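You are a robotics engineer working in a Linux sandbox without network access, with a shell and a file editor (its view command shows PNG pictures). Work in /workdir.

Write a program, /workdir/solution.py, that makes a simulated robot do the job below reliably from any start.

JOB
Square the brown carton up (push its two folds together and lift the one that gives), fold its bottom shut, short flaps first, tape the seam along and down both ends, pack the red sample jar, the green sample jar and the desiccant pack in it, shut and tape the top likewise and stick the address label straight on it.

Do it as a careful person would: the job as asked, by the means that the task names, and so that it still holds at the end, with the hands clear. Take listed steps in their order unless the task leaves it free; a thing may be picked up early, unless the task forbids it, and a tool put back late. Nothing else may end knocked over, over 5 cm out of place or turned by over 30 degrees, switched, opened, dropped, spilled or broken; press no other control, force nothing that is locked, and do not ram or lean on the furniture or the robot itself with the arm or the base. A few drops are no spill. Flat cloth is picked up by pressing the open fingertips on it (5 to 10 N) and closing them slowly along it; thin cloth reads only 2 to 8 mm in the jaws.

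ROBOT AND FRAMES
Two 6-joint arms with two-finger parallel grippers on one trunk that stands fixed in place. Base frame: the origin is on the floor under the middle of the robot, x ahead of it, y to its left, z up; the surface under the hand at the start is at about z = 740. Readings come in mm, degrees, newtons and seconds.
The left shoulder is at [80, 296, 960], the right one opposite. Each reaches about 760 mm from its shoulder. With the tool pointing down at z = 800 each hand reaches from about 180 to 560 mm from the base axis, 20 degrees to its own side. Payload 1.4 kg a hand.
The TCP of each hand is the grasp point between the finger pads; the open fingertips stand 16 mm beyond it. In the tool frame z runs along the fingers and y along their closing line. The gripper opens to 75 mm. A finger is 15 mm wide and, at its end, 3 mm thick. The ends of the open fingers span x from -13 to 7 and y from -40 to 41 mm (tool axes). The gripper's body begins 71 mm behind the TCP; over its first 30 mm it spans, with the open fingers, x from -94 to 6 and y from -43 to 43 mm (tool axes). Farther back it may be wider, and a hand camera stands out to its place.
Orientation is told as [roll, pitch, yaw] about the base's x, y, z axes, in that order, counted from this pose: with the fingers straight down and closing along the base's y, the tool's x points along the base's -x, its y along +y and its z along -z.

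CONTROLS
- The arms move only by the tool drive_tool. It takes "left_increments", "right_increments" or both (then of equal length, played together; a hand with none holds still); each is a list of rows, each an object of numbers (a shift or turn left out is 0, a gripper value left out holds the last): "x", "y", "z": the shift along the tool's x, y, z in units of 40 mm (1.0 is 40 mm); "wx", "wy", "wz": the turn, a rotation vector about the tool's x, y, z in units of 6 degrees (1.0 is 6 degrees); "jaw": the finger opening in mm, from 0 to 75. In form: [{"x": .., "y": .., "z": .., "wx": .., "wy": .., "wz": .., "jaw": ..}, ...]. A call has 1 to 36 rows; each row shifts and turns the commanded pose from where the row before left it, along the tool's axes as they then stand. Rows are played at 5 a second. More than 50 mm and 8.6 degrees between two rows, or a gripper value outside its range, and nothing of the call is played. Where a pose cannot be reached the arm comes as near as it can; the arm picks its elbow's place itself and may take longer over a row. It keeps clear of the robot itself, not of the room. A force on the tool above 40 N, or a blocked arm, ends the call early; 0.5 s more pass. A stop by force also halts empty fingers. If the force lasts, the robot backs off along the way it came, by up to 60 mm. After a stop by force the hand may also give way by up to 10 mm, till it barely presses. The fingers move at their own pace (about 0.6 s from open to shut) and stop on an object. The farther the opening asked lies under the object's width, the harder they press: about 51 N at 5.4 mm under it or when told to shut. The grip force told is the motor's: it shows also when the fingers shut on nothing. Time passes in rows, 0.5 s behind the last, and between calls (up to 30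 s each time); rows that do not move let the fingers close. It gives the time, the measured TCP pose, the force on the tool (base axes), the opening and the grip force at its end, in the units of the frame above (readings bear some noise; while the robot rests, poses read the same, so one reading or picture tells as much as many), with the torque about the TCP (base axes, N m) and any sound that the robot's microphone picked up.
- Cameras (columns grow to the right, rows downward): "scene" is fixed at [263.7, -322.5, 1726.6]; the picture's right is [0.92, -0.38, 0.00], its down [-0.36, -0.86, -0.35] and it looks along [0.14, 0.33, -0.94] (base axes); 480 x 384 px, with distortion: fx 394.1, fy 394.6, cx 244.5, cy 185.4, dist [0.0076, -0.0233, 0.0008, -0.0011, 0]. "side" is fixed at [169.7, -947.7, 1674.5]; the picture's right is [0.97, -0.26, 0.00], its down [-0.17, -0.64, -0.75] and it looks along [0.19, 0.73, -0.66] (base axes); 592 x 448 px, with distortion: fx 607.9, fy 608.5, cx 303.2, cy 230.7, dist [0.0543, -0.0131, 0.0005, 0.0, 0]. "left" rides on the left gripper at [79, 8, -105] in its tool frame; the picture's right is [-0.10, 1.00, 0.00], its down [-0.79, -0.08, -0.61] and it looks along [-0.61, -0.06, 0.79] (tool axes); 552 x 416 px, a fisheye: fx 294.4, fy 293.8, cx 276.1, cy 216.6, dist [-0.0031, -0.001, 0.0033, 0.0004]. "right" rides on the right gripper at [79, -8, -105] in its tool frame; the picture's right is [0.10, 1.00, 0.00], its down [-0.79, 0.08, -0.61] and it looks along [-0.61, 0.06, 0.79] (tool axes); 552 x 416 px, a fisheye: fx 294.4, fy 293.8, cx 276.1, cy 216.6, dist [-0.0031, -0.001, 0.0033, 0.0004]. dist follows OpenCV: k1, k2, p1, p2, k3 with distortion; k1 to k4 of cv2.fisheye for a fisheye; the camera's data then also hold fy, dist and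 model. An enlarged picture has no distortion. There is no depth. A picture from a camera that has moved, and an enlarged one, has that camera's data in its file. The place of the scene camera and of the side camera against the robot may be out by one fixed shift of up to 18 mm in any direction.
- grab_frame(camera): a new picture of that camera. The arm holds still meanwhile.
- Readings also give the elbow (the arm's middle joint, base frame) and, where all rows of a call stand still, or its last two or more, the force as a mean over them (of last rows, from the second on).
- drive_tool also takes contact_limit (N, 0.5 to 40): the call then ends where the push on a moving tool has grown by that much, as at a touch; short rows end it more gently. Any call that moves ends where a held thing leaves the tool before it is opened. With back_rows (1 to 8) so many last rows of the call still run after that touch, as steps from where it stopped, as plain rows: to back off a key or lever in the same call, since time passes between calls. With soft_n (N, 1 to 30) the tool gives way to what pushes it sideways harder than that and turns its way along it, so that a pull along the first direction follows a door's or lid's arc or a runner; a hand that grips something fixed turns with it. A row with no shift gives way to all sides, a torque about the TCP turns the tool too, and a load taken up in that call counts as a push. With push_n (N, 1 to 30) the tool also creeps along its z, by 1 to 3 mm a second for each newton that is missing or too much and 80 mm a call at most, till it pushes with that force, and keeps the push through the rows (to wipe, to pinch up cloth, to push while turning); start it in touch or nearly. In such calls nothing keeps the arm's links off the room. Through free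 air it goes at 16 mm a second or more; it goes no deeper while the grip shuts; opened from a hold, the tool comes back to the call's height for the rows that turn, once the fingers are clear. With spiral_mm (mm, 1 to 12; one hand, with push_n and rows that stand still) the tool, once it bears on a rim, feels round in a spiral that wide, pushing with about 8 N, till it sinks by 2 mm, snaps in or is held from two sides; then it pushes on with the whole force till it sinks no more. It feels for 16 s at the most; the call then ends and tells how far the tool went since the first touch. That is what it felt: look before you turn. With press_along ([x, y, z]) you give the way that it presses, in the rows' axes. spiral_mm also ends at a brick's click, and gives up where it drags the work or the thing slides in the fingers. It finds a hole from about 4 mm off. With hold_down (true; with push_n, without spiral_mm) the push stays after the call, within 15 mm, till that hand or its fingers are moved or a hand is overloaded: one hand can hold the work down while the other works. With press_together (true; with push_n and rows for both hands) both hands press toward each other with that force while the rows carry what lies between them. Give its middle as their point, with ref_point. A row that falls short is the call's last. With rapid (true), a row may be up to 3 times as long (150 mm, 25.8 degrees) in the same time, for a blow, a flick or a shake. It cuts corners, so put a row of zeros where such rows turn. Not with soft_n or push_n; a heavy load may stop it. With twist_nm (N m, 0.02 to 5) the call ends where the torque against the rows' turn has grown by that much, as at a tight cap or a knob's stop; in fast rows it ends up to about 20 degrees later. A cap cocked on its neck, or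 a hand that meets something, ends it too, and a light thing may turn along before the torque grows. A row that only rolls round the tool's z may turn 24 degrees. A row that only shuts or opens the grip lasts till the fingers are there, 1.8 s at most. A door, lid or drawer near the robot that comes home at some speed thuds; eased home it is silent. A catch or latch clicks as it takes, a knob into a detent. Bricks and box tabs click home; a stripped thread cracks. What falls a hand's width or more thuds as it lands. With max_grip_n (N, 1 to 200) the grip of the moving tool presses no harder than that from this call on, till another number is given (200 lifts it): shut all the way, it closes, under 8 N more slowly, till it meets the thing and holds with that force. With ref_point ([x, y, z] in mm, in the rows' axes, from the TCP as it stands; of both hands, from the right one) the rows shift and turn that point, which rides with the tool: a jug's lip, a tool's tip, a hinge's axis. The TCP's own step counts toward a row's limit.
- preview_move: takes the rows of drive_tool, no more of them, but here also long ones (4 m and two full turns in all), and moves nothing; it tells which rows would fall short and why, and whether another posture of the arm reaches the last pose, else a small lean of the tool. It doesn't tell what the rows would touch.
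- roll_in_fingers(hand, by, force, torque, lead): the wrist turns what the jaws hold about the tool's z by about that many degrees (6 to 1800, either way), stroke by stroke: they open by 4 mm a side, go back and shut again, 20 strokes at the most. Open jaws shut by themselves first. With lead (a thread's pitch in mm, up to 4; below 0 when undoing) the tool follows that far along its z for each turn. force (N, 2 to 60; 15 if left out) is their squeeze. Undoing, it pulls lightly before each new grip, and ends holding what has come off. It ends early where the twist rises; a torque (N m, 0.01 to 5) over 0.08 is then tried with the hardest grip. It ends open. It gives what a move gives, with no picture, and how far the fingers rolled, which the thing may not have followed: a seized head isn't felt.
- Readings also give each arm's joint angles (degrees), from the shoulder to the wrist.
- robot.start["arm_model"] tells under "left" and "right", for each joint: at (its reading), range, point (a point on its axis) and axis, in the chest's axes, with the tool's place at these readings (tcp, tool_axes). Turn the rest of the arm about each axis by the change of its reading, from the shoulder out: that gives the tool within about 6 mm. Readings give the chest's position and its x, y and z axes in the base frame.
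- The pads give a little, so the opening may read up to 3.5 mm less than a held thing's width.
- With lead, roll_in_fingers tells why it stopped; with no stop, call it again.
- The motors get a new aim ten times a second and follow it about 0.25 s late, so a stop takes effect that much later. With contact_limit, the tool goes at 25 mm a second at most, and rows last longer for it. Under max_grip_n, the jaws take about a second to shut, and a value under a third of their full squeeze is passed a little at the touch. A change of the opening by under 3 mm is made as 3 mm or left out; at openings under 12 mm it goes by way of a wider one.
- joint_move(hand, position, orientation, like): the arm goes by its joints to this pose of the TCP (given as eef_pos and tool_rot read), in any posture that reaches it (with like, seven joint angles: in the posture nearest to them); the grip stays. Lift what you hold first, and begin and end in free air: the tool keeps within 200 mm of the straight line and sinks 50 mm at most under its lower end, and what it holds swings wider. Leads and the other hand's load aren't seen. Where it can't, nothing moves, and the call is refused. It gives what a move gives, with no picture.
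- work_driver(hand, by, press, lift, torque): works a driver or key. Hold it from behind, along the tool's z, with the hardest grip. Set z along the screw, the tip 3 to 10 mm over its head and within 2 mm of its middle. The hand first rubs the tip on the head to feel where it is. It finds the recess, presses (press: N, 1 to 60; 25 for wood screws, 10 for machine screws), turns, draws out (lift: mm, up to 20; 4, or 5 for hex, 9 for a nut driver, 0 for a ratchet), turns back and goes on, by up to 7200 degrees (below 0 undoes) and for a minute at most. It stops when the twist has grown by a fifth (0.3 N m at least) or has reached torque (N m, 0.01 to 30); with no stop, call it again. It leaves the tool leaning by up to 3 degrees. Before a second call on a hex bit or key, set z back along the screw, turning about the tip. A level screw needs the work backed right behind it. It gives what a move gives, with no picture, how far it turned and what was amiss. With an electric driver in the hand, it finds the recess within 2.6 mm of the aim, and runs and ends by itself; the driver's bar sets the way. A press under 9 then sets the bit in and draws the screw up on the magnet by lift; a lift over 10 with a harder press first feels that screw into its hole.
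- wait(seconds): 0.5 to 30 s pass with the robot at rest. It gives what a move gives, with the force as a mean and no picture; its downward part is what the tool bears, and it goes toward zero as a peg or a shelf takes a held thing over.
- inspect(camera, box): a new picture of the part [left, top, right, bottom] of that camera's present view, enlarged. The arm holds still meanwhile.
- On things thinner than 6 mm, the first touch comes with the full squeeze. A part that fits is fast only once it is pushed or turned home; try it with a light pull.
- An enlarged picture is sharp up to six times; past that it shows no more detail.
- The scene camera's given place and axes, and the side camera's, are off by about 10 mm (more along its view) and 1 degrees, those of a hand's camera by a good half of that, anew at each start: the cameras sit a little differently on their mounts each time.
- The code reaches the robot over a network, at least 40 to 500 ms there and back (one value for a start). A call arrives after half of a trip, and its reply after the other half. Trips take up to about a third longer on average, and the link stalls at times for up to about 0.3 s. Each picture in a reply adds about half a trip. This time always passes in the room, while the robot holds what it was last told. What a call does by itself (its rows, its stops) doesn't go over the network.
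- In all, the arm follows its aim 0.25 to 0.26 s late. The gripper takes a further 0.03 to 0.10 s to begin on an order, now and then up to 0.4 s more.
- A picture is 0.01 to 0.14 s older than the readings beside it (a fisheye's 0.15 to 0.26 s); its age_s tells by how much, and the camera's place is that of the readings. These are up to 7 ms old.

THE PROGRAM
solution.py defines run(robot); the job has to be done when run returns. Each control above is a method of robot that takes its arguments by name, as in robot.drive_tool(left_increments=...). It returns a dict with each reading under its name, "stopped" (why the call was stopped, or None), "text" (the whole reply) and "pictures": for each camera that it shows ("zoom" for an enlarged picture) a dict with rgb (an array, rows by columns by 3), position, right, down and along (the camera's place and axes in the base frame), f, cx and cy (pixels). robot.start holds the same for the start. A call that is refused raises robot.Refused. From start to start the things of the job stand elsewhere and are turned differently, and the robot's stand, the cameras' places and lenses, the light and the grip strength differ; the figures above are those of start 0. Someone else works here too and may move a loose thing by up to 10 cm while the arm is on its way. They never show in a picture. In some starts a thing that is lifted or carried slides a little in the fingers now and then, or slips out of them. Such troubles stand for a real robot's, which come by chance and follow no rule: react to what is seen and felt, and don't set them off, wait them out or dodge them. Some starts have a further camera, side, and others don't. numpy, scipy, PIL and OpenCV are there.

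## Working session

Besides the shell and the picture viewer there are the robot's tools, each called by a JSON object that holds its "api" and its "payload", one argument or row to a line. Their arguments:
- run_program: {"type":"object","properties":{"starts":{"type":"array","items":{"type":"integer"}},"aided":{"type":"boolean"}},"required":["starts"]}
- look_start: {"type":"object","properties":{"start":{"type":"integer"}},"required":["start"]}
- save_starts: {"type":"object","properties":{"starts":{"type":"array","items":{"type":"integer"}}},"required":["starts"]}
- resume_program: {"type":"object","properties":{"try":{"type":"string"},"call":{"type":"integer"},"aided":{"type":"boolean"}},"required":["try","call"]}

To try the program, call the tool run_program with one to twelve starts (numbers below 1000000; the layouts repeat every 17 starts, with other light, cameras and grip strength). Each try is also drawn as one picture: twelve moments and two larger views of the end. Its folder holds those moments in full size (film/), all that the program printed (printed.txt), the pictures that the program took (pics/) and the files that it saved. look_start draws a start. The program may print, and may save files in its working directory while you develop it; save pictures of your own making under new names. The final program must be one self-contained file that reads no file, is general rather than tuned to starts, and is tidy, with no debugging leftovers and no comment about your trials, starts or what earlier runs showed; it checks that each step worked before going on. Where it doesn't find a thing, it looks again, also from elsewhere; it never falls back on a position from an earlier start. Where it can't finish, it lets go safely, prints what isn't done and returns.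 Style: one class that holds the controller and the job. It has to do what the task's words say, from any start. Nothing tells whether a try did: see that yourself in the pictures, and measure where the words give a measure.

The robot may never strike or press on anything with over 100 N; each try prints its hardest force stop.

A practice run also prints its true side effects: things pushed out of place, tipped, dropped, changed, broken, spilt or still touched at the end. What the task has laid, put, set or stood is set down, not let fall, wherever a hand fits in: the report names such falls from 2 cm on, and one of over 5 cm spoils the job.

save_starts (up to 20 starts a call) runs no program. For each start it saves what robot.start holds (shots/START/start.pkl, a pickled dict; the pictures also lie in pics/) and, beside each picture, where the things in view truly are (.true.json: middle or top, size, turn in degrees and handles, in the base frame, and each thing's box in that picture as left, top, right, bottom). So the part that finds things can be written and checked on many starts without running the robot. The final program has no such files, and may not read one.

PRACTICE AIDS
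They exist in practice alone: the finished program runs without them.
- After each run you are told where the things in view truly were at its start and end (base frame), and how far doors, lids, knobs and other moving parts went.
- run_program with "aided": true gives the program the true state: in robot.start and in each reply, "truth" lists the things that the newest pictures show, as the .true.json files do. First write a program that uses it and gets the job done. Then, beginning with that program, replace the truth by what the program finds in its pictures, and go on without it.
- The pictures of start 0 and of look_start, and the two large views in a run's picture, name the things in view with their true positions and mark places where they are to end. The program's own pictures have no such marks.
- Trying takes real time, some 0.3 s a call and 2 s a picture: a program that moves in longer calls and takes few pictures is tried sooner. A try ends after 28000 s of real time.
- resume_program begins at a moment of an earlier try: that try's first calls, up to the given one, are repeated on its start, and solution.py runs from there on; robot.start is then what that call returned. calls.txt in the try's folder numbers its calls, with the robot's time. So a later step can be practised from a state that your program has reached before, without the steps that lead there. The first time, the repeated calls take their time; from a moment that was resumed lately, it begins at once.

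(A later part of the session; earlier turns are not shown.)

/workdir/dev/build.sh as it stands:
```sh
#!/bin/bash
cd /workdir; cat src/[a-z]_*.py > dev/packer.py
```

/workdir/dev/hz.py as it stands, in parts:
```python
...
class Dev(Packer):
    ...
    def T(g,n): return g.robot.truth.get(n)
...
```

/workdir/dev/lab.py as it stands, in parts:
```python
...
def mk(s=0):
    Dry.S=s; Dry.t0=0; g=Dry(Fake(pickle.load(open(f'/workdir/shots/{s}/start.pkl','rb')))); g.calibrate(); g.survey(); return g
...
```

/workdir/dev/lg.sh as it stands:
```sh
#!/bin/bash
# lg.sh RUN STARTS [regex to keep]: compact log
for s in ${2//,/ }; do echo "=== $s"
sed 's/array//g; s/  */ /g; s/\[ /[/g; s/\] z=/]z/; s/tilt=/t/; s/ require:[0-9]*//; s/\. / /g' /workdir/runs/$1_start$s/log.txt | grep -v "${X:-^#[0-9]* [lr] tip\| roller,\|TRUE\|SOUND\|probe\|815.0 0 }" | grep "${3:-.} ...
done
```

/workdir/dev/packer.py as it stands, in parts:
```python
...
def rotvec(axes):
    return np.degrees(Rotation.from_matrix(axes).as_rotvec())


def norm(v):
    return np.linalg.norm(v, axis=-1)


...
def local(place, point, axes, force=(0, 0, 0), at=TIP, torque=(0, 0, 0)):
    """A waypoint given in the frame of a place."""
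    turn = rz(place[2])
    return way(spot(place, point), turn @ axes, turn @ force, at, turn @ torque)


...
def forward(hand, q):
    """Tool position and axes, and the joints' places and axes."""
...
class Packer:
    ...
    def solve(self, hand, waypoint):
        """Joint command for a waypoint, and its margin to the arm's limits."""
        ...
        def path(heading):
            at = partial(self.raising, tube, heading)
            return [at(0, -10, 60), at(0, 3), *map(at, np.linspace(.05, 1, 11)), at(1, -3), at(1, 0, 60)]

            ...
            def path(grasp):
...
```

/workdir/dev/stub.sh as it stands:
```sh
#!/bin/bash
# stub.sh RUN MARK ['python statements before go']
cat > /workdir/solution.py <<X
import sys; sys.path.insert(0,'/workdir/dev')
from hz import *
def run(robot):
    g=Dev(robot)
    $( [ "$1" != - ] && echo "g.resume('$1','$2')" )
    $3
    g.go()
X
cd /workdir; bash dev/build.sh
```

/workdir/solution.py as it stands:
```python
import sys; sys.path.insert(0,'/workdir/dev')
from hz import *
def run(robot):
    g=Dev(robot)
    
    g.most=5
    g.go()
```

```bash
cd /workdir; grep -n "def squaring" -A 12 dev/src_088/d_erect.py; grep -n "def lock_tube" -A 32 dev/src_088/d_erect.py; ls runs | tail -20; cat dev/lab.py
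```

```text
14:    def squaring(self, wall, angle, force=0, weight=0, out=0, lift=0):
15-        """The left hand as a stop, and the right one's open fingers astride the tube's upper edge:
16-        one pushes the wall up, and the other comes down on the roof only to put a weight on it."""
17-        c, s = cs(angle)
18-        point = (-20, -115 - max(136 * c, 160 * c - 18) - CARD * s - out, 160 * s - 21 + lift)
19-        return {LEFT: self.folds(wall, 0, force, lift, out)[LEFT],
20-                RIGHT: local(wall, point, ry(-lift / 4) @ rx(22 if weight else 36) @ DOWN, (0, force, -weight),
21-                             OUTER, (-.07 * weight, 0, 0))}
22-
23-    @staticmethod
24-    def locking(wall, angle, force=0, off=4):
25-        """The left hand on the lying tube's left flap."""
26-        c, s = cs(angle)
163:    def lock_tube(self):
164-        """Press the tube square and fold in a short bottom flap, which keeps it so."""
165-        shear, aimed = self.carton[3], 86
166-        wall = moved(self.carton, 0, 80 * cs(shear)[0])
167-        self.approach(self.squaring(wall, shear, out=25, lift=50), {LEFT: 0, RIGHT: 75})
168-        self.move(self.squaring(wall, shear, out=15))
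169-        self.move(self.squaring(wall, shear, 3), step=3)
170-        self.move(both(*(self.squaring(wall, angle, 3.2 / cs(angle)[1]) for angle in np.linspace(shear, aimed, 8))), step=8)
171-        self.move(self.squaring(wall, aimed, 3, 2), step=8, turn=3)
172-        for _ in range(4):
173-            self.move(self.squaring(wall, aimed, 2, 18), step=8, hold=1)
174-            fold, edge = (self.point(LEFT) - spot(wall, (0, 0, 0))) @ rz(wall[2]), self.point(RIGHT, OUTER)
175-            short = (((self.point(LEFT) - edge) @ rz(wall[2]))[1] - 240) / 2.4
176-            aimed += np.clip(short, -8, 8)
177-            if abs(short) < 1.5:
178-                break
179-        require(abs(short) < 5, 'the tube does not get square')
180-        wall, aimed = moved(wall, 0, fold[1] - 121), aimed - (fold[1] - 121) / 2.4
181-        self.expect(wall, 90)
182-        self.move({LEFT: [self.folds(wall, 0, 0, lift, out)[LEFT] for lift, out in ((12, 15), (70, 40))]})
183-        self.transit(LEFT, self.locking(wall, 0, off=25))
184-        self.move({LEFT: [self.locking(wall, angle, min(5.5, 2 + angle / 5)) for angle in range(0, 106, 5)]}, step=8, hold=2)
185-        self.expect(moved(wall, 0, -10), 83, (0, 50, 0, 0))
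186-        self.move({LEFT: [self.locking(wall, 80), self.locking(wall, 45), self.locking(wall, 0, off=25)]}, step=20)
187-        self.move({RIGHT: [self.squaring(wall, aimed, weight=.1)[RIGHT], self.squaring(wall, 84)[RIGHT],
188-                           self.squaring(wall, 80, out=25, lift=60)[RIGHT]]}, step=12)
189-
190-    def square_up(self):
191-        strength = 25
192-        for _ in range(12):
193-            self.locate()
194-            shear, flap = self.carton[[3, 5]]
195-            if abs(shear - 90) < 12 and flap > 30:
083_start0
084_start0
085_start0
086_start0
087_start0
088_start0
089_start0
089_start1
089_start2
089_start3
089_start4
089_start5
090_start10
090_start12
090_start13
090_start2
090_start6
090_start7
090_start8
090_start9
import sys; sys.path.insert(0,'/workdir/dev')
from dry import *
import hz; hz.log=print
def mk(s=0):
    Dry.S=s; Dry.t0=0; g=Dry(Fake(pickle.load(open(f'/workdir/shots/{s}/start.pkl','rb')))); g.calibrate(); g.survey(); return g
def mg(g,h,W): return ' '.join(f'{g.solve(h,w)[1]:3.0f}' for w in W)
def lim(g,h,w):
    q,m=g.solve(h,w); return f'{m:.0f}:{q.round().astype(int)}'
def real(run,mark):
    s=int(run.split('start')[1]); g=Dev(Fake(pickle.load(open(f'/workdir/shots/{s}/start.pkl','rb')))); g.resume(run,str(mark)); return g
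def shots(run): return sorted(int(f.split('_')[-1][:-4]) for f in glob.glob(f'/workdir/runs/{run}/shot_*.pkl'))
def marks(run): return sorted(int(f.split('_')[-1][:-4]) for f in glob.glob(f'/workdir/runs/{run}/at_[0-9]*.pkl'))
NAMES=dict(red='red sample jar',green='green sample jar',pack='desiccant pack',gun='blue tape gun',label='address label')
def truth(run,n): return pickle.load(open(f'/workdir/runs/{run}/shot_{n}.pkl','rb'))[2]
def tplace(g,run,n,name):
    t=truth(run,n).get(NAMES[name]); return (g.mine((*t['centre'][:2],t['yaw'])).round(),t['n']) if t else None
def draw(g,c,*states):
    im=c['rgb'][...,::-1].copy()
    for st,col in zip(states,((0,255,0),(0,0,255))):
        for P in corners(g.boards(st)): cv2.polylines(im,[cv2.convexHull(project(c,P).astype(np.int32))],True,col)
    return im
```

```bash
cd /workdir; for r in 089_start{0,1,2,3,4,5} 090_start{2,6,7,8,9,10,12,13}; do echo "== $r"; sed 's/array//g; s/  */ /g; s/\[ /[/g' runs/$r/log.txt | grep -B1 -A1 -m3 'lock_tube$\|stand_up$' | grep -v '^--' | cut -c1-150 | head -7; done
```

```text
== 089_start0
#85 seen [444 -196 0 30 1 1 3 4] | [443.3 -195.2 -89.5] z=784 tilt=0?
#85 t=172 -> lock_tube
#105 seen [445 -139 1 86 0 60 0 1] | lbf=58 rw=87 [444.3 -138.2 -89.5] z=824 tilt=0
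#105 t=222 -> stand_up
#117 seen [444 -168 88 95 0 60 -3 0] | lbf=58 rw=86 [441.5 -167.7 -92.5] z=871 tilt=90
== 089_start1
#96 seen [449 -179 1 39 5 2 1 3] | [446.9 -178.7 -89.6] z=794 tilt=0?
#96 t=205 -> lock_tube
#108 TROUBLE the tube does not get square lock_tube:1174 require:51
#119 seen [448 -154 1 38 5 2 1 4] | [446.7 -153.7 -89.6] z=794 tilt=0?
#119 t=248 -> lock_tube
#139 seen [447 -98 1 88 0 59 2 0] | lbf=59 rw=87 [445.8 -97.2 -89.6] z=824 tilt=0
#139 t=298 -> stand_up
== 089_start2
#94 seen [447 -179 4 37 3 0 0 3] | [445.7 -179.6 -86.7] z=792 tilt=0?
#94 t=207 -> lock_tube
#115 seen [455 -129 -1 85 -1 45 0 1] | lbf=44 rw=84 [453.9 -127.1 -91.7] z=824 tilt=0
#115 t=261 -> stand_up
#127 seen [445 -163 88 99 3 48 -8 0] | fbf=-4 lbf=44 rw=83 [441.1 -160.2 -91.7] z=869 tilt=88
== 089_start3
#97 seen [429 -253 1 37 3 5 2 4] | [430.9 -252.6 -88.9] z=792 tilt=0?
#97 t=211 -> lock_tube
#118 seen [431 -201 2 88 0 14 1 3] | lbf=57 rw=87 [431.7 -200.1 -87.9] z=824 tilt=0
#118 t=262 -> lock_tube
#137 seen [434 -200 0 88 1 6 1 3] | lbf=60 rw=87 [435.7 -199. -89.9] z=824 tilt=0?
#137 t=310 -> lock_tube
#156 seen [438 -198 -2 88 1 75 2 3] | lbf=78 rw=88 [439.2 -197. -91.9] z=824 tilt=0?
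== 089_start4
#85 seen [453 -177 -1 38 7 0 1 4] | [451.9 -177.2 -91.2] z=792 tilt=0?
#85 t=199 -> lock_tube
#105 seen [456 -122 0 88 1 59 1 1] | lbf=59 rw=87 [453.6 -121.7 -91.2] z=824 tilt=0
#105 t=251 -> stand_up
#117 seen [445 -211 88 94 2 60 -2 1] | lbf=59 rw=86 [440.8 -210.2 -92.2] z=871 tilt=90
== 089_start5
#97 seen [455 -178 0 38 8 1 0 6] | [454.6 -178.6 -89.7] z=792 tilt=0?
#97 t=193 -> lock_tube
#117 seen [455 -124 0 88 2 60 -1 0] | lbf=59 rw=87 [453.9 -123.6 -89.7] z=824 tilt=0
#117 t=245 -> stand_up
#129 seen [446 -201 88 95 4 58 -1 2] | lbf=59 rw=86 [446.8 -200.2 -91.7] z=871 tilt=90
== 090_start2
#94 seen [448 -180 3 38 4 0 0 3] | [447.1 -180.4 -86.7] z=792 tilt=0?
#94 t=213 -> lock_tube
#114 seen [462 -132 -7 76 -1 55 -1 1] | lbf=26 rw=76 [461.4 -129.8 -96.7] z=823 tilt=1
#114 t=266 -> lock_tube
#134 seen [475 -118 -11 84 -1 55 -3 0] | lbf=45 rw=85 [474.3 -116.3 -101.7] z=824 tilt=1
#134 t=315 -> stand_up
#134 TROUBLE no posture fits stand_up:1212 choose:544 require:51
== 090_start6
== 090_start7
#91 seen [427 -232 0 38 6 1 0 6] | [427.2 -231.2 -90.2] z=792 tilt=0?
#91 t=184 -> lock_tube
#112 seen [438 -186 -4 86 4 55 -2 4] | lbf=45 rw=86 [438.1 -183.5 -94.2] z=824 tilt=0
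#112 t=238 -> stand_up
#124 seen [438 -228 88 98 4 48 -5 0] | fbf=-4 lbf=45 rw=83 [438.2 -226.5 -92.2] z=871 tilt=90
== 090_start8
#95 seen [452 -167 -2 37 6 2 3 3] | [452.2 -168.6 -92.5] z=792 tilt=0?
#95 t=206 -> lock_tube
#115 seen [468 -122 -8 86 2 55 -2 3] | lbf=45 rw=85 [467.8 -122.9 -98.5] z=824 tilt=1
#115 t=253 -> stand_up
#127 seen [441 -178 88 98 2 45 -4 0] | fbf=-4 lbf=45 rw=83 [440.2 -178.2 -91.5] z=871 tilt=90
== 090_start9
#95 seen [449 -189 0 31 2 0 1 3] | [448.1 -187.6 -90. ] z=786 tilt=0?
#95 t=197 -> lock_tube
#115 seen [463 -139 -5 85 1 55 -2 3] | lbf=43 rw=85 [461.3 -135.8 -95. ] z=824 tilt=1
#115 t=249 -> stand_up
#127 seen [440 -229 88 100 0 45 -3 0] | fbf=-4 lbf=43 rw=82 [437.8 -226.2 -92. ] z=871 tilt=90
== 090_start10
#85 seen [428 -191 -1 38 6 1 2 6] | [426.6 -192.8 -91.4] z=792 tilt=0?
#85 t=178 -> lock_tube
#95 TROUBLE the tube does not get square lock_tube:1182 require:51
#106 seen [425 -167 -3 39 9 1 0 7] | [424.7 -168.8 -93.4] z=792 tilt=0?
#106 t=217 -> lock_tube
#116 TROUBLE the tube does not get square lock_tube:1182 require:51
#127 seen [424 -145 -5 39 9 0 0 7] | rw=38 [424.4 -146.8 -95.4] z=792 tilt=0
== 090_start12
== 090_start13
#128 seen [454 -206 0 32 5 2 1 4] | [452.8 -206.3 -90. ] z=786 tilt=0?
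#128 t=268 -> lock_tube
#148 seen [472 -156 -9 83 0 55 -3 2] | lbf=35 rw=82 [470.4 -155.8 -99. ] z=824 tilt=1
#148 t=315 -> stand_up
#160 seen [440 -232 88 105 1 27 -5 4] | fbf=-6 lbf=35 rw=78 [438.8 -227.8 -92. ] z=871 tilt=90
```

```bash
cd /workdir; cat src/e_close.py
```

```text
    # ---- folding the flaps

    def facing(self, heading):
        """Describe the standing carton from the end that lies nearest to a heading."""
        if abs(wrap(self.carton[2] - heading)) > 90:
            self.carton[2] += 180
            self.carton[4:] = np.roll(self.carton[4:], 2)
        self.carton[2] = heading + wrap(self.carton[2] - heading)
        return self.carton[:3].copy()

    def on_flap(self, place, side, angle, along=102, pitch=80, force=0, up=0, back=0, radius=55):
        """A hand that pinches a long flap at some angle; with a force it folds the flap and holds the carton down."""
        bend, (c, s) = rx(side * angle), cs(self.carton[3])
        point = vec(-80 * c * side, 80 * s * side, HINGE[self.stance] + up) + bend @ (along, CARD / 2 * side, radius)
        torque = side * (.5 - .055 * force * cs(angle)[1]) * (force > 0) * EX
        return local(place, point, bend @ aim(180, pitch), -force * EZ, (0, 0, back), torque)

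    def bring(self, heading, shift=0):
        """Slide and turn the standing carton to a station: shut, between the fingertips; open, by a long flap."""
        for _ in range(4):
            now, goal = self.facing(heading), self.stations[heading] - shift * EY
            if norm((now - goal) * (.7, 1, 2.5)) < self.slack + 16 * (self.stance == ON_END) and now[0] > self.near_edge + 85:
                return
            self.make_room()
            if self.shut():
                self.drag(goal)
                self.locate()
                continue
            goal = now + (goal - now) / max(1, abs(goal[2] - now[2]) / 70)

            def path(grasp):
                hand, side, turn, along, pitch = grasp
                angle = self.carton[5 + side]

                def at(share, up, back=0):
                    return self.on_flap(now + (goal - now) * share + (0, 0, turn), side * round(cs(turn)[0]), angle,
                                        along, pitch, 0, up, back)

                return {hand: [at(0, 30, 45), at(0, 0), *(at(f, 4) for f in np.linspace(0, 1, 6)), at(1, -2), at(1, 30, 45)]}

            grasps = product((RIGHT, LEFT), (-1, 1), (0, 180), (0, 40, -40, 90), (20, 35, 50, 65))
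            (hand, path), = path(self.choose(sorted(grasps, key=lambda g: abs(g[3])), path)).items()
            self.approach({hand: path[0]}, 60)
            self.move({hand: path[1]})
            self.pinch_card(hand)
            self.expect(goal)
            self.move({hand: path[2:-1]}, hold=1)
            self.grip(hand, 50)
            self.move({hand: path[-1]})
            self.locate()
        raise RuntimeError('the carton does not get to its station')

    def fold_pair(self, place, flaps, hinge, reach, torque, end, postures):
        """Overbend the flaps to the left and right of a place, both at once so that the carton does not slide.
        One that is ahead is pressed nearer to its hinge and harder."""
        rest = dict(zip(HANDS, self.carton[flaps]))
        first = min(rest.values())

        def tip(hand, change, angle, off=4, share=0):
            lead = max(min(rest[hand], 60) - angle, 0)
            (c, s), side, radius = cs(angle + lead), SIDE[hand], reach - lead / 3.5
            point = (0, side * (hinge[0] - radius * s + off * c), HINGE[self.stance] + hinge[1] + radius * c + off * s)
            axes = aim(*vec(*postures[hand]) + (side * change[0], change[1] - max(angle - 70, 0) / 5, 0))
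            return local(place, point, axes, vec(0, -side * c, -s) * share * torque / radius)

        def tips(change):
            moments = [(first, 40), (first, 10), (first, 4, .3),
                       *((angle, 4, min(1, .3 + (angle - first) / 10)) for angle in np.linspace(first + 3, end, 15)),
                       (end - 20, 4), (end - 40, 10), (end - 50, 45)]
            return {hand: [tip(hand, change, *moment) for moment in moments] for hand in HANDS}

        paths = tips(self.choose(product((0, 15, 30), (0, -7, -14)), tips, opening=0))
        self.approach({hand: path[0] for hand, path in paths.items()}, 0)
        self.move({hand: path[1:-3] for hand, path in paths.items()}, step=8, hold=2)
        self.carton[flaps] = end * .55
        self.expect()
        self.move({hand: path[-3:] for hand, path in paths.items()})

    def fold_short(self):
        self.bring(90)
        self.fold_pair(self.facing(90) - (0, 0, 90), [5, 7], (116, -3), 62, 330, 124,
                       {LEFT: (-90, 52, 0), RIGHT: (90, 52, 0)})

    def roll_flap(self, flap, rest):
        """Pinch a long flap and fold it as far as it takes to get onto the short ones."""
        self.move({LEFT: flap(rest)})
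        self.pinch_card(LEFT)
        self.move({LEFT: [flap(angle, force=5) for angle in np.linspace(rest, 35, 4)]}, step=8, turn=4)
        require(self.miss(LEFT) < 18, 'a long flap has jammed')

    def overbend(self, flap):
        self.move({LEFT: [flap(55, force=5), flap(77, force=5)]}, step=8, turn=5, hold=1)
        self.move({LEFT: [flap(60, force=2), flap(40)]}, step=8, turn=5)

    def fold_far(self):
        """Overbend the far long flap, while the right hand's open fingers keep the short ones down."""
        self.bring(90)
        place, rest = self.facing(90), self.carton[4]
        flap, heading = partial(self.on_flap, place, -1), -99 if self.tries[self.stance, 'fold_far'] < 2 else -108

        def wedge(height, pitch, y, force=0):
            return local(place, (0, y, HINGE[self.stance] + height), aim(heading, pitch), -force * EZ)

        self.approach({LEFT: flap(rest, 160, up=15), RIGHT: wedge(110, 20, 30)}, {LEFT: 50, RIGHT: 75})
        self.move({RIGHT: [wedge(60, 8, 45), wedge(30, 4, 55), wedge(-28, 4, 55, 6)]}, step=12)
        self.roll_flap(flap, rest)
        self.move({LEFT: [flap(angle, force=5) for angle in (37, 42, 50)],
                   RIGHT: [wedge(10, 6, 55), wedge(55, 10, 50), wedge(110, 20, 35)]}, turn=5)
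        self.park(RIGHT)
        self.overbend(flap)
        self.expect(flaps=(40, 85, self.carton[6], 85))
        self.grip(LEFT, 30)
        self.move({LEFT: flap(40, 160, up=15)}, step=20)

    def fold_near(self):
        """Overbend the near long flap, and turn the carton by it for taping."""
        self.bring(90)
        place, goal = self.facing(90), self.stations[TAPING] + (0, 0, 180)
        (far, rest), flap = self.carton[[4, 6]], partial(self.on_flap, place, 1)
        require(far > 22, 'the far flap is open')
        self.approach({LEFT: flap(rest, 160, up=15)}, 50)
        self.roll_flap(flap, rest)
        self.overbend(flap)
        self.expect(goal, flaps=(far, 85, 40, 85))
        flap = partial(self.on_flap, goal, 1, 40)
        self.move({LEFT: [*(self.on_flap(at, 1, 40, up=8) for at in np.linspace(place, goal, 6)), flap(up=-2)]}, turn=5)
        self.grip(LEFT, 24)
        self.move({LEFT: flap(115, radius=105)}, step=20)

    def press_long(self):
        """Press both long flaps right down, so that they come to rest within one hand's span."""
        self.bring(TAPING)
        self.fold_pair(self.facing(TAPING), [6, 4], (81, 0), 58, 600, 90, {LEFT: (-45, 62, -30), RIGHT: (90, 58, 50)})

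    # ---- taping

    @staticmethod
    def wielding(grasp, roller, axes, force=(0, 0, 0), weight=4.3):
        """The right hand on the gun, whose roller is to be at a point and press with a force."""
        shift, turn = grasp
        torque = np.cross(axes @ (BALANCE - ROLLER) / 1000, weight * EZ)
        return way(roller, axes @ turn, force + weight * EZ, (ROLLER - shift) @ turn, torque)

    def on_gun(self, grasp, place, up=0, weight=0):
        return self.wielding(grasp, spot(place, ROLLER + (29 + up) * EZ), rz(place[2]), weight=weight)

    def plan_gun(self, grasp, *places):
        return {RIGHT: [self.on_gun(grasp, place, up) for place in places for up in (0, 85)]}

    def take_gun(self, grasp):
        place = self.place['gun']
        self.transit(RIGHT, self.on_gun(grasp, place, 85), jaw=62)
        self.confirm('gun', RIGHT)
        self.move({RIGHT: self.on_gun(grasp, place)}, step=10, hold=1)
        self.grip(RIGHT, 0)
        require(17 < self.width(RIGHT) < 27, 'the gun is not in the fingers')
        del self.things['gun']
        self.held = RIGHT, 'gun', partial(self.lay_gun, place)
        self.gun_home = place if self.gun_home is None else self.gun_home
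        pitch = rotvec(rz(-place[2]) @ self.pose(RIGHT)[1] @ grasp[1].T)[1]
        self.grasp, self.load[RIGHT] = (grasp[0], ry(pitch) @ grasp[1]), (GUN - grasp[0]) @ grasp[1]

    def sight_gun(self, lifted):
        """See how the gun sits in the fingers: lying, how deep; lifted, how far it has rocked."""
        camera, (shift, turn) = self.view(self.shoot(RIGHT)), self.grasp
        position, axes = self.pose(RIGHT, camera['joints'])

        def grasp(x):
            return shift + x * (1, 1, not lifted), ry(x[2] * lifted) @ turn

        def score(x):
            shift, turn = grasp(x)
            return self.overlap(camera, [(hue, position + (points - 29 * EZ - shift) @ turn @ axes.T) for hue, points in ROLL])

        x = climb(score, (0, 0, 0), (6, 3, 5))[0]
        self.grasp = grasp(x)
        require(norm(x) < 15, 'the gun has slid in the fingers')

    def lay_gun(self, place, over=90):
        self.transit(RIGHT, self.on_gun(self.grasp, place, over, 4.3), step=25)
        self.move({RIGHT: [self.on_gun(self.grasp, place, 12, 4.3), self.on_gun(self.grasp, place)]}, step=8, turn=4, hold=1)
        self.release(RIGHT, 62)
        self.note('gun', place)
        self.move({RIGHT: self.on_gun(self.grasp, place, 85)})

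    def shift_gun(self, goal):
        self.take_gun(self.choose(FORWARD, lambda grasp: self.plan_gun(grasp, self.place['gun'], goal), without=('gun',), opening=62))
        self.move({RIGHT: self.on_gun(self.grasp, self.place['gun'], 20, 4.3)}, step=10)
        self.lay_gun(goal, 20)
        self.look_for('gun')

    def gun_astray(self):
        return self.gun_home is not None and norm((self.place['gun'] - self.gun_home) * (1, 1, 2)) > 25

    def return_gun(self):
        self.look_for('gun')
        self.shift_gun(self.gun_home)

    def ready_gun(self, zone, grasps):
        """See that the gun lies clear of a zone, and so that it can be taken by some grasps."""
        def fits(place, margin, grasps):
            bounds = self.bounds('gun', place)
            gap = min(distance(zone, bounds).min(), distance(corners(bounds).reshape(-1, 3), self.things['placard']).min())
            return gap > 2 * margin and all(self.room(self.plan_gun(grasp, place), ('gun',), 62) > margin for grasp in grasps)

        if fits(self.place['gun'], 4, grasps):
            return
        now = self.place['gun']
        places = [vec(x, now[1] + y, heading) for x in np.arange(max(self.near_edge + 10, 280), 540, 20)
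                  for y in range(-160, 121, 20) for heading in (-5, 10, 25, 35, 45)]
        places.sort(key=lambda place: norm(spot(place, BALANCE) - spot(now, BALANCE)) + abs(place[2] - 30))
        wishes = [(margin, [FORWARD[1], *wanted]) for wanted in ([REVERSED], grasps) for margin in (10, 5)]
        goal = next((place for wish in wishes for place in places if fits(place, *wish)), None)
        require(goal is not None, 'there is no place for the gun')
        self.shift_gun(goal)

    def tape(self):
        """Hold the long flaps shut and run the gun up the far end, along the seam and down the near end."""
        self.bring(TAPING)
        self.look_for('gun')
        self.ready_gun(self.make_room(), [REVERSED])
        place, top = self.facing(TAPING), HINGE[self.stance] + CARD
        turn = rz(place[2])

        def roller(x, z, lean, push=0, weight=0):
            return self.wielding(self.grasp, spot(place, (x, 0, top + z)), turn @ rx(90) @ rz(lean - 90), turn @ (push, 0, -weight))

        def rolling():
            return (self.point(RIGHT, (ROLLER - self.grasp[0]) @ self.grasp[1]) - spot(place, top * EZ)) @ turn

        def astride(x, y, z, force=0):
            return local(place, (x, y, top + z), aim(0, 32 + z / 12), -force * EZ)

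        def amid(heading, z, push=0):
            return local(place, (-15, 4, top + z), aim(heading, 52 + z / 8, -60), push * (heading / 10 - 6) * EZ)

        amid = partial(amid, self.choose((-60, -55, -50, -45), lambda heading: {LEFT: [amid(heading, 30)]}, good=5))
        self.approach({LEFT: astride(-75, 0, 100)}, 75)
        self.move({LEFT: [astride(-75, 0, 50 * (1 - f), 14 * f) for f in np.linspace(0, 1, 6)]}, step=10)
        self.move({LEFT: [astride(-75, 0, 0, force) for force in (22, 22, 14)]}, step=10, jaw=45)
        self.rival = self.stance, self.carton.copy()
        self.expect(flaps=[90] * 4)
        self.take_gun(REVERSED)
        self.sight_gun(False)
        self.move({RIGHT: self.on_gun(self.grasp, self.place['gun'], 90, 4.3)}, step=12)
        self.transit(RIGHT, roller(165, -50, 8), step=25)
        self.sight_gun(True)
        self.move({RIGHT: [roller(131, -50, 8), roller(131, -50, 8, -5)]}, step=6, hold=2)
        self.move({RIGHT: [roller(131, -30, 8, -6), roller(131, -8, 8, -6)]}, step=6)
        self.move({RIGHT: [roller(131, -8, 8), roller(135, 34, 14), roller(102, 34, 14)]}, step=8, hold=1)
        self.move({RIGHT: [roller(102, 12, 14), roller(102, 12, 14, 0, 8)]}, step=6, hold=1)
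        self.probe()
        require(abs(rolling()[2] - 12) < 10, 'the roller is not on top')
        self.move({RIGHT: roller(52, 12, 15, 0, 10)}, step=6)
        self.move({LEFT: [astride(-75, 0, 0), astride(-92, 0, 28), astride(-140, 60, 60)]}, step=12)
        self.park(LEFT)
        self.move({RIGHT: [roller(-20, 12, 20, 0, 9), roller(-85, 12, 25, 0, 9), roller(-112, 12, 35, 0, 8)]}, step=7, hold=1)
        top += rolling()[2] - 12
        self.move({RIGHT: [roller(-106, 14, 35), roller(-112, 26, 42), roller(-146, 22, 50), roller(-146, -16, 55)]}, step=6)
        self.transit(LEFT, amid(30), jaw=0)
        self.move({LEFT: [amid(0), amid(0, 1)]}, step=8)
        self.probe()
        self.move({RIGHT: [roller(-131, -16, 55), roller(-131, -16, 55, 5.5)]}, step=6, hold=1)
        self.probe()
        self.move({RIGHT: roller(-131, -55, 58, 5.5)}, step=6, hold=1)
        self.probe()
        self.move({RIGHT: roller(-131, -55, 36, 5)}, step=6, turn=4)
        self.probe()
        self.move({RIGHT: [roller(-131, -55, 36), roller(-170, -55, 45)]}, step=10)
        self.probe()
        self.stroked = True
        self.move({LEFT: [amid(0), amid(30)]})
        self.park(LEFT)
        self.move({RIGHT: roller(-170, 100, 25)}, step=10)
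        self.lay_gun(self.place['gun'])

    def inspect_tape(self):
        """See whether the tape runs along the whole seam and far enough down both ends."""
        place, top = self.facing(TAPING), HINGE[self.stance] + CARD

        def taped(camera, points):
            lines = spot(place, np.array(points)[:, None] + np.outer((-50, -8, 8, 50), EY))
            return (sample(camera['warm'], project(camera, lines)) @ (-1, 1, 1, -1) > .4).all()

        self.transit(RIGHT, (*self.pose(RIGHT, LOOKOUT), np.zeros(6)))
        far, near = ([(x, 0, top - z) for z in (14, 23, 32, 41)] for x in (118.4, -118.4))
        if (taped(self.view(self.shoot(RIGHT)), far) and taped(self.cameras[1], near)
                and taped(self.cameras[0], [(x, 0, top) for x in np.linspace(-108, 108, 19)])):
            self.taped.add(self.stance)
        self.stroked = False

    # ---- turning over

    def roll_quarter(self):
        """Squeeze the long walls, with the hands level so that their tips grip, and roll the carton a quarter turn."""
        heading, along, low, high, goal, shift, stance = {
            INVERTED: (TAPING, 0, 117, 118.4, moved(self.stations[ROLLING], -14, 0), 14, ON_END),
            ON_END: (ROLLING, -44, 118.4, 98, vec(480, self.stations[TAPING][1] + 15, -38), 0, UPRIGHT)}[self.stance]
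        self.bring(heading)
        start = moved(self.facing(heading), along, 0)

        def squeeze(posture, angle, up=0, force=8, out=0, weight=0):
            aside, (turn, roll), base = posture
            axes = {LEFT: aim(turn, 78, roll), RIGHT: ry(base + angle) @ rx(90) @ DOWN @ ry(12.5)}
            place, height = start + (goal - aside * vec(.8, 1, 0) - start) * angle / 90, vec(low, high) @ cs(angle) + up
            return {hand: local(place, (0, side * (83.4 + out), height), axes[hand], (0, -side * force, weight), (-5, 0, 16))
                    for hand, side in SIDE.items()}

        def plan(posture):
            return both(*(squeeze(posture, *moment) for moment in ((0, 15, 0, 30), (0,), (45,), (90, -3), (90, 15, 0, 30))))

        postures = product((0, 15, 30), ((-45, -45), (-41, -55), (-47, -75), (-47, -100)), (248, 243, 253, 238, 233))
        posture = self.choose(postures, plan, good=6, without=('carton', 'gun', *GOODS))
        self.make_room(plan(posture))
        at = partial(squeeze, posture)
        self.approach(at(0, 15, 0, 30), {LEFT: 0, RIGHT: 60})
        self.move(both(at(0, 0, 0, 5), at(0, 0, 0, -1), at(0)), step=6, hold=1)
        require(max(map(self.miss, HANDS)) < 20, 'the carton is not between the fingers')
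        self.rival, self.stance = (self.stance, self.carton.copy()), stance
        self.expect(moved(goal - posture[0] * vec(.8, 1, 0), shift, 0), 90, [90 * (stance == ON_END)] * 4)
        for angles in ((0, 10, 20), (30, 40, 50), (60, 70, 80, 90)):
            self.move(both(*(at(angle, 16, weight=.9) for angle in angles)), step=10, turn=4)
            self.probe()
            require(max(map(self.miss, HANDS)) < 25, 'the carton has slipped')
        self.move(both(at(90, -3), at(90, -1, 0), at(90, 0, 0, 10), at(90, 15, 0, 30)), step=8)

    def probe(self, at=None):
        pass
```

```bash
cd /workdir; bash dev/stub.sh 090_start7 91 "g.loud=2; g.most=0; g.until=lambda g,n: g.robot.n>100"; cat solution.py
```

```text
import sys; sys.path.insert(0,'/workdir/dev')
from hz import *
def run(robot):
    g=Dev(robot)
    g.resume('090_start7','91')
    g.loud=2; g.most=0; g.until=lambda g,n: g.robot.n>100
    g.go()
```

{"api": "resume_program", "payload": {
  "try": "090_start7",
  "call": 91,
  "aided": true
}}

```text
start 7: the program ran to its end; ended at 242 s after 34 calls; force stops 0; side effects: none; picture: runs/091_start7/film.png
truly, at the start (base frame, mm): brown carton middle [423.0, -175.0, 742.0], turned -90.0 degrees; red sample jar middle [315.0, -5.0, 760.0], turned -73.0 degrees; brown carton inside top [378.0, -175.0, 823.0], turned -90.0 degrees; green sample jar middle [386.0, 106.0, 760.0], turned -114.0 degrees; desiccant pack middle [485.0, 42.0, 752.0], turned 97.0 degrees; address label middle [577.0, 40.0, 815.0], turned -90.0 degrees; brown carton left bottom flap middle [335.0, -140.0, 748.0], turned to 0.0 degrees (shut 90.0, open 0.0); brown carton front bottom flap middle [331.0, -175.0, 742.0], turned to 0.0 degrees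 (shut 90.0, open 0.0); brown carton left wall middle [423.0, -140.0, 748.0], turned to 2.0 degrees (shut 90.0, open 0.0); brown carton back bottom flap middle [331.0, -335.0, 751.0], turned to 0.0 degrees (shut 90.0, open 0.0); brown carton back wall middle [422.0, -335.0, 751.0], turned to 178.0 degrees (shut 90.0, open 0.0); brown carton left top flap middle [510.0, -140.0, 748.0], turned to 0.0 degrees (shut 90.0, open 0.0); brown carton front top flap middle [514.0, -175.0, 742.0], turned to 0.0 degrees (shut 90.0, open 0.0); brown carton right bottom flap middle [335.0, -370.0, 745.0], turned to -0.0 degrees (shut 90.0, open 0.0); brown carton right wall middle [422.0, -370.0, 745.0], turned to 2.0 degrees (shut 90.0, open 0.0); brown carton back top flap middle [514.0, -335.0, 751.0], turned to 0.0 degrees (shut 90.0, open 0.0)
truly, at the end (base frame, mm): red sample jar middle [317.0, 175.0, 760.0], turned -73.0 degrees; brown carton inside top [393.0, -181.0, 824.0], turned -95.0 degrees; green sample jar middle [426.0, 163.0, 760.0], turned -103.0 degrees; desiccant pack middle [453.0, 43.0, 752.0], turned 97.0 degrees; address label middle [577.0, 40.0, 815.0], turned -90.0 degrees; brown carton back bottom flap middle [346.0, -189.0, 906.0], turned to 0.0 degrees (shut 90.0, open 0.0); brown carton back wall middle [437.0, -196.0, 906.0], turned to 94.3 degrees (shut 90.0, open 0.0); brown carton right bottom flap middle [340.0, -300.0, 824.0], turned to -0.0 degrees (shut 90.0, open 0.0); brown carton back top flap middle [528.0, -204.0, 905.0], turned to 0.0 degrees (shut 90.0, open 0.0); brown carton right wall middle [427.0, -307.0, 824.0], turned to 85.7 degrees (shut 90.0, open 0.0); brown carton left bottom flap middle [369.0, -96.0, 822.0], turned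 to 45.3 degrees (shut 90.0, open 0.0); label feeder middle [603.0, 40.0, 777.0], turned -90.0 degrees; brown carton left wall middle [447.0, -74.0, 824.0], turned to 85.7 degrees (shut 90.0, open 0.0)
truly, parts that move: brown carton left bottom flap turns from 90 (shut) to 0 (open) degrees: 0 at the start, 0 to 88.5 on the way, 45.3 at the end; brown carton front bottom flap turns from 90 (shut) to 0 (open) degrees: 0 at the start, -1 to 0.1 on the way, -1 at the end; brown carton left wall turns from 90 (shut) to 0 (open) degrees: 2 at the start, 2 to 102.2 on the way, 85.7 at the end; brown carton back bottom flap turns from 90 (shut) to 0 (open) degrees: 0 at the start, 0 to 0 on the way, 0 at the end; brown carton back wall turns from 90 (shut) to 0 (open) degrees: 178 at the start, 77.8 to 178 on the way, 94.3 at the end; brown carton left top flap turns from 90 (shut) to 0 (open) degrees: 0 at the start, 0 to 0 on the way, 0 at the end; brown carton front top flap turns from 90 (shut) to 0 (open) degrees: 0 at the start, 0 to 0.2 on the way, 0.2 at the end; brown carton right bottom flap turns from 90 (shut) to 0 (open) degrees: -0 at the start, -0 to -0 on the way, -0 at the end
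```

```bash
cd /workdir; X=zzz W=190 bash dev/lg.sh 091 7
```

```text
=== 7

#94 seen [427 -232 0 38 7 0 0 7] | [427.2 -231.2 -90.2]z792 t0? >lock_tube
#100 lock_tube:1172 rw=38 [427.2 -231.2 -90.2]z792 t0
#100 lock_tube:1172 l tip=[404.7 -33.6 744.9] e=[-2.1 2.2 0.9] er=[0.1 0.4 -0.2] F=[-2.9 1.9 2.6] w=0.0
#100 lock_tube:1172 r tip=[407.7 -377.5 842.9] e=[0.1 0.7 2.8] er=[0.1 -0.8 0.3] F=[-7.1 3.1 -0.3] w=74.7
#102 lock_tube:1173 rw=40 [427.2 -226.2 -90.2]z794 t0
#102 lock_tube:1173 l tip=[400.4 -47.4 743.1] e=[-6.2 3.4 -0.7] er=[0.5 1 -0.8] F=[-2.5 5 4.9] w=0.0
#102 lock_tube:1173 r tip=[404.9 -352.4 841.3] e=[-2.2 10.3 0.9] er=[2.5 1.6 -0.3] F=[3.5 -3.9 -0.9] w=74.7
#104 lock_tube:1174 rw=86 [429 -174.2 -89.2]z834 t5
#104 lock_tube:1174 l tip=[396.5 -56.8 742.7] e=[-10 -5.7 -1.2] er=[-0.4 1.1 -1.5] F=[-1.4 0.3 2.2] w=0.0
#104 lock_tube:1174 r tip=[405.9 -259.1 901.1] e=[-1.2 6.8 0.2] er=[1.7 1.2 0.1] F=[6.2 -4.1 -0.1] w=74.7
#106 lock_tube:1176 rw=92 [429.4 -173.6 -89.2]z824 t0
#106 lock_tube:1176 l tip=[396.9 -56.5 742.9] e=[-9.6 -5.4 -1 ] er=[-0.5 1.1 -1.5] F=[-2 1.5 3.6] w=0.0
#106 lock_tube:1176 r tip=[407.7 -253.3 889.7] e=[0.6 8 -3.2] er=[2.1 0.7 0.2] F=[1.5 -2.9 0.6] w=75.1
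#108 lock_tube:1176 rw=91 [429.5 -175.1 -89.2]z824 t0
#108 lock_tube:1176 l tip=[397.3 -57.5 743.4] e=[-9.2 -6.4 -0.6] er=[-0.5 1 -1.4] F=[-2 1.5 3.8] w=0.0
#108 lock_tube:1176 r tip=[407.8 -257.9 890.2] e=[0.7 12.2 -1.6] er=[2 0.6 -0 ] F=[-0.9 0 7.3] w=75.1
#110 lock_tube:1176 rw=88 [429.5 -179.1 -89.2]z824 t0
#110 lock_tube:1176 l tip=[398 -55.9 743 ] e=[-8.5 -4.9 -0.9] er=[-0.5 1.1 -1.2] F=[-0.6 1 4.2] w=0.0
#110 lock_tube:1176 r tip=[407.5 -263.9 891.3] e=[0.3 11.3 0.4] er=[2.1 0.3 0.1] F=[-1.2 0.1 16 ] w=75.1
#112 lock_tube:1185 rw=88 [429.5 -179.1 -89.2]z824 t0
#112 lock_tube:1185 l tip=[407.3 -21.4 808.4] e=[0.5 -2.6 -5.6] er=[0.2 0.3 0.2] F=[2.2 -2.1 -1.6] w=0.0
#116 lock_tube:1187 lbf=88 rw=88 [440.1 -184.5 -94.2]z824 t0
#116 lock_tube:1187 l tip=[394.3 -112.7 785 ] e=[1.8 9.6 2.9] er=[1.6 -0.8 1.4] F=[-4.9 2.9 1.6] w=0.0
#118 lock_tube:1189 lbf=45 rw=88 [440.1 -184.5 -94.2]z824 t0
#118 lock_tube:1189 l tip=[318 -39.1 778.9] e=[0.1 -2 -3.1] er=[0.1 0.1 0 ] F=[1.2 -1.1 -3.8] w=0.0
#120 lock_tube:1190 lbf=45 rw=86 [439.6 -185.5 -94.2]z824 t0
#120 lock_tube:1190 r tip=[404.5 -313.8 954.3] e=[3 -0.1 -3.4] er=[-0.6 0.7 -0.1] F=[4.4 -2.4 0.8] w=74.7
#125 seen [440 -188 -4 86 3 55 -2 4] | lbf=45 rw=86 [439.6 -185.5 -94.2]z824 t0 >stand_up
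halted
== end call 125 t=240.8
```

```bash
cd /workdir; cat > /tmp/a.py <<'X'
import sys; sys.path.insert(0,"/workdir/dev")
from lab import *
g=mk(0)
def wp(wall,tilt,W,yaw=0,F=3):
    c,s=cs(tilt)
    return local(wall,(-20,-118.4,166.8-75*s),rx(tilt)@DOWN,(0,F,-W),OUTER,(-.075*c*W,0,0))
for tilt in (22,30,36,42):
  for W in (18,22,26):
    o=[]
    for wall in (vec(430,-170,0),vec(445,-120,0),vec(460,-40,0),vec(445,-120,10),vec(445,-120,-10)):
        w=wp(wall,tilt,W); q,m=g.solve(RIGHT,w); q0=g.solve(RIGHT,(*w[:2],np.zeros(6)))[0]
        a,b=forward(RIGHT,q),forward(RIGHT,q0)
        o.append(f'{norm(a[0]-b[0]):.0f}/{norm(rotvec(a[1].T@b[1])):.0f}/{m:.0f}')
    print(tilt,W,*o)
X
python3 /tmp/a.py 2>&1 | tail -12; X=zzz W=200 bash dev/lg.sh 090 10 | sed -n '/#85/,/#127/p' | head -20
```

```text
22 18 50/8/23 55/9/25 65/11/26 56/8/16 55/11/32
22 22 62/11/23 68/12/25 80/15/26 70/11/16 69/14/32
22 26 74/13/23 81/15/25 96/18/26 83/13/16 83/17/32
30 18 56/10/23 60/11/26 70/13/31 62/10/16 61/12/36
30 22 70/13/23 75/14/26 87/17/31 78/13/16 76/16/36
30 26 84/16/23 90/17/26 104/20/31 93/16/16 91/19/36
36 18 61/12/22 65/12/27 75/14/34 68/11/14 65/14/39
36 22 77/15/22 81/16/27 92/18/34 84/15/14 81/17/39
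36 26 91/18/22 96/19/27 110/22/34 100/18/14 97/21/39
42 18 67/13/20 70/14/27 79/15/36 74/13/12 69/15/41
42 22 83/17/20 87/17/27 97/19/36 91/16/12 85/19/41
42 26 99/20/20 103/21/27 115/23/36 109/20/12 102/23/41
#85 seen [428 -191 -1 38 6 1 2 6] | [426.6 -192.8 -91.4]z792 t0? >lock_tube
#95 TROUBLE the tube does not get square lock_tube:1182
#96 snap rw=58 [429.9 -153.3 -91.4]z812 t0
#96 l tip=[407.4 3.8 740.2] e=[-2.9 13.2 -3.3] er=[1.8 2.1 1 ] F=[-0.3 7 6.7] w=0.0
#96 r tip=[410.6 -272.6 879.6] e=[2.5 -71.8 -11.3] er=[-19 -1 -0.2] F=[1.4 -11 19.3] w=75.0
#106 seen [425 -167 -3 39 9 1 0 7] | [424.7 -168.8 -93.4]z792 t0? >lock_tube
#116 TROUBLE the tube does not get square lock_tube:1182
#117 snap rw=58 [430 -130.3 -94.4]z812 t0
#117 l tip=[414.7 27.9 740 ] e=[-0.2 13.5 -3.5] er=[2.1 1 1.5] F=[-1 5.8 6.2] w=0.0
#117 r tip=[404.4 -248.9 879.5] e=[-0.6 -72.4 -11.4] er=[-19 -0.4 -0.6] F=[-1.8 -11.6 17.7] w=75.0
#127 seen [424 -145 -5 39 9 0 0 7] | rw=38 [424.4 -146.8 -95.4]z792 t0 >lock_tube
```

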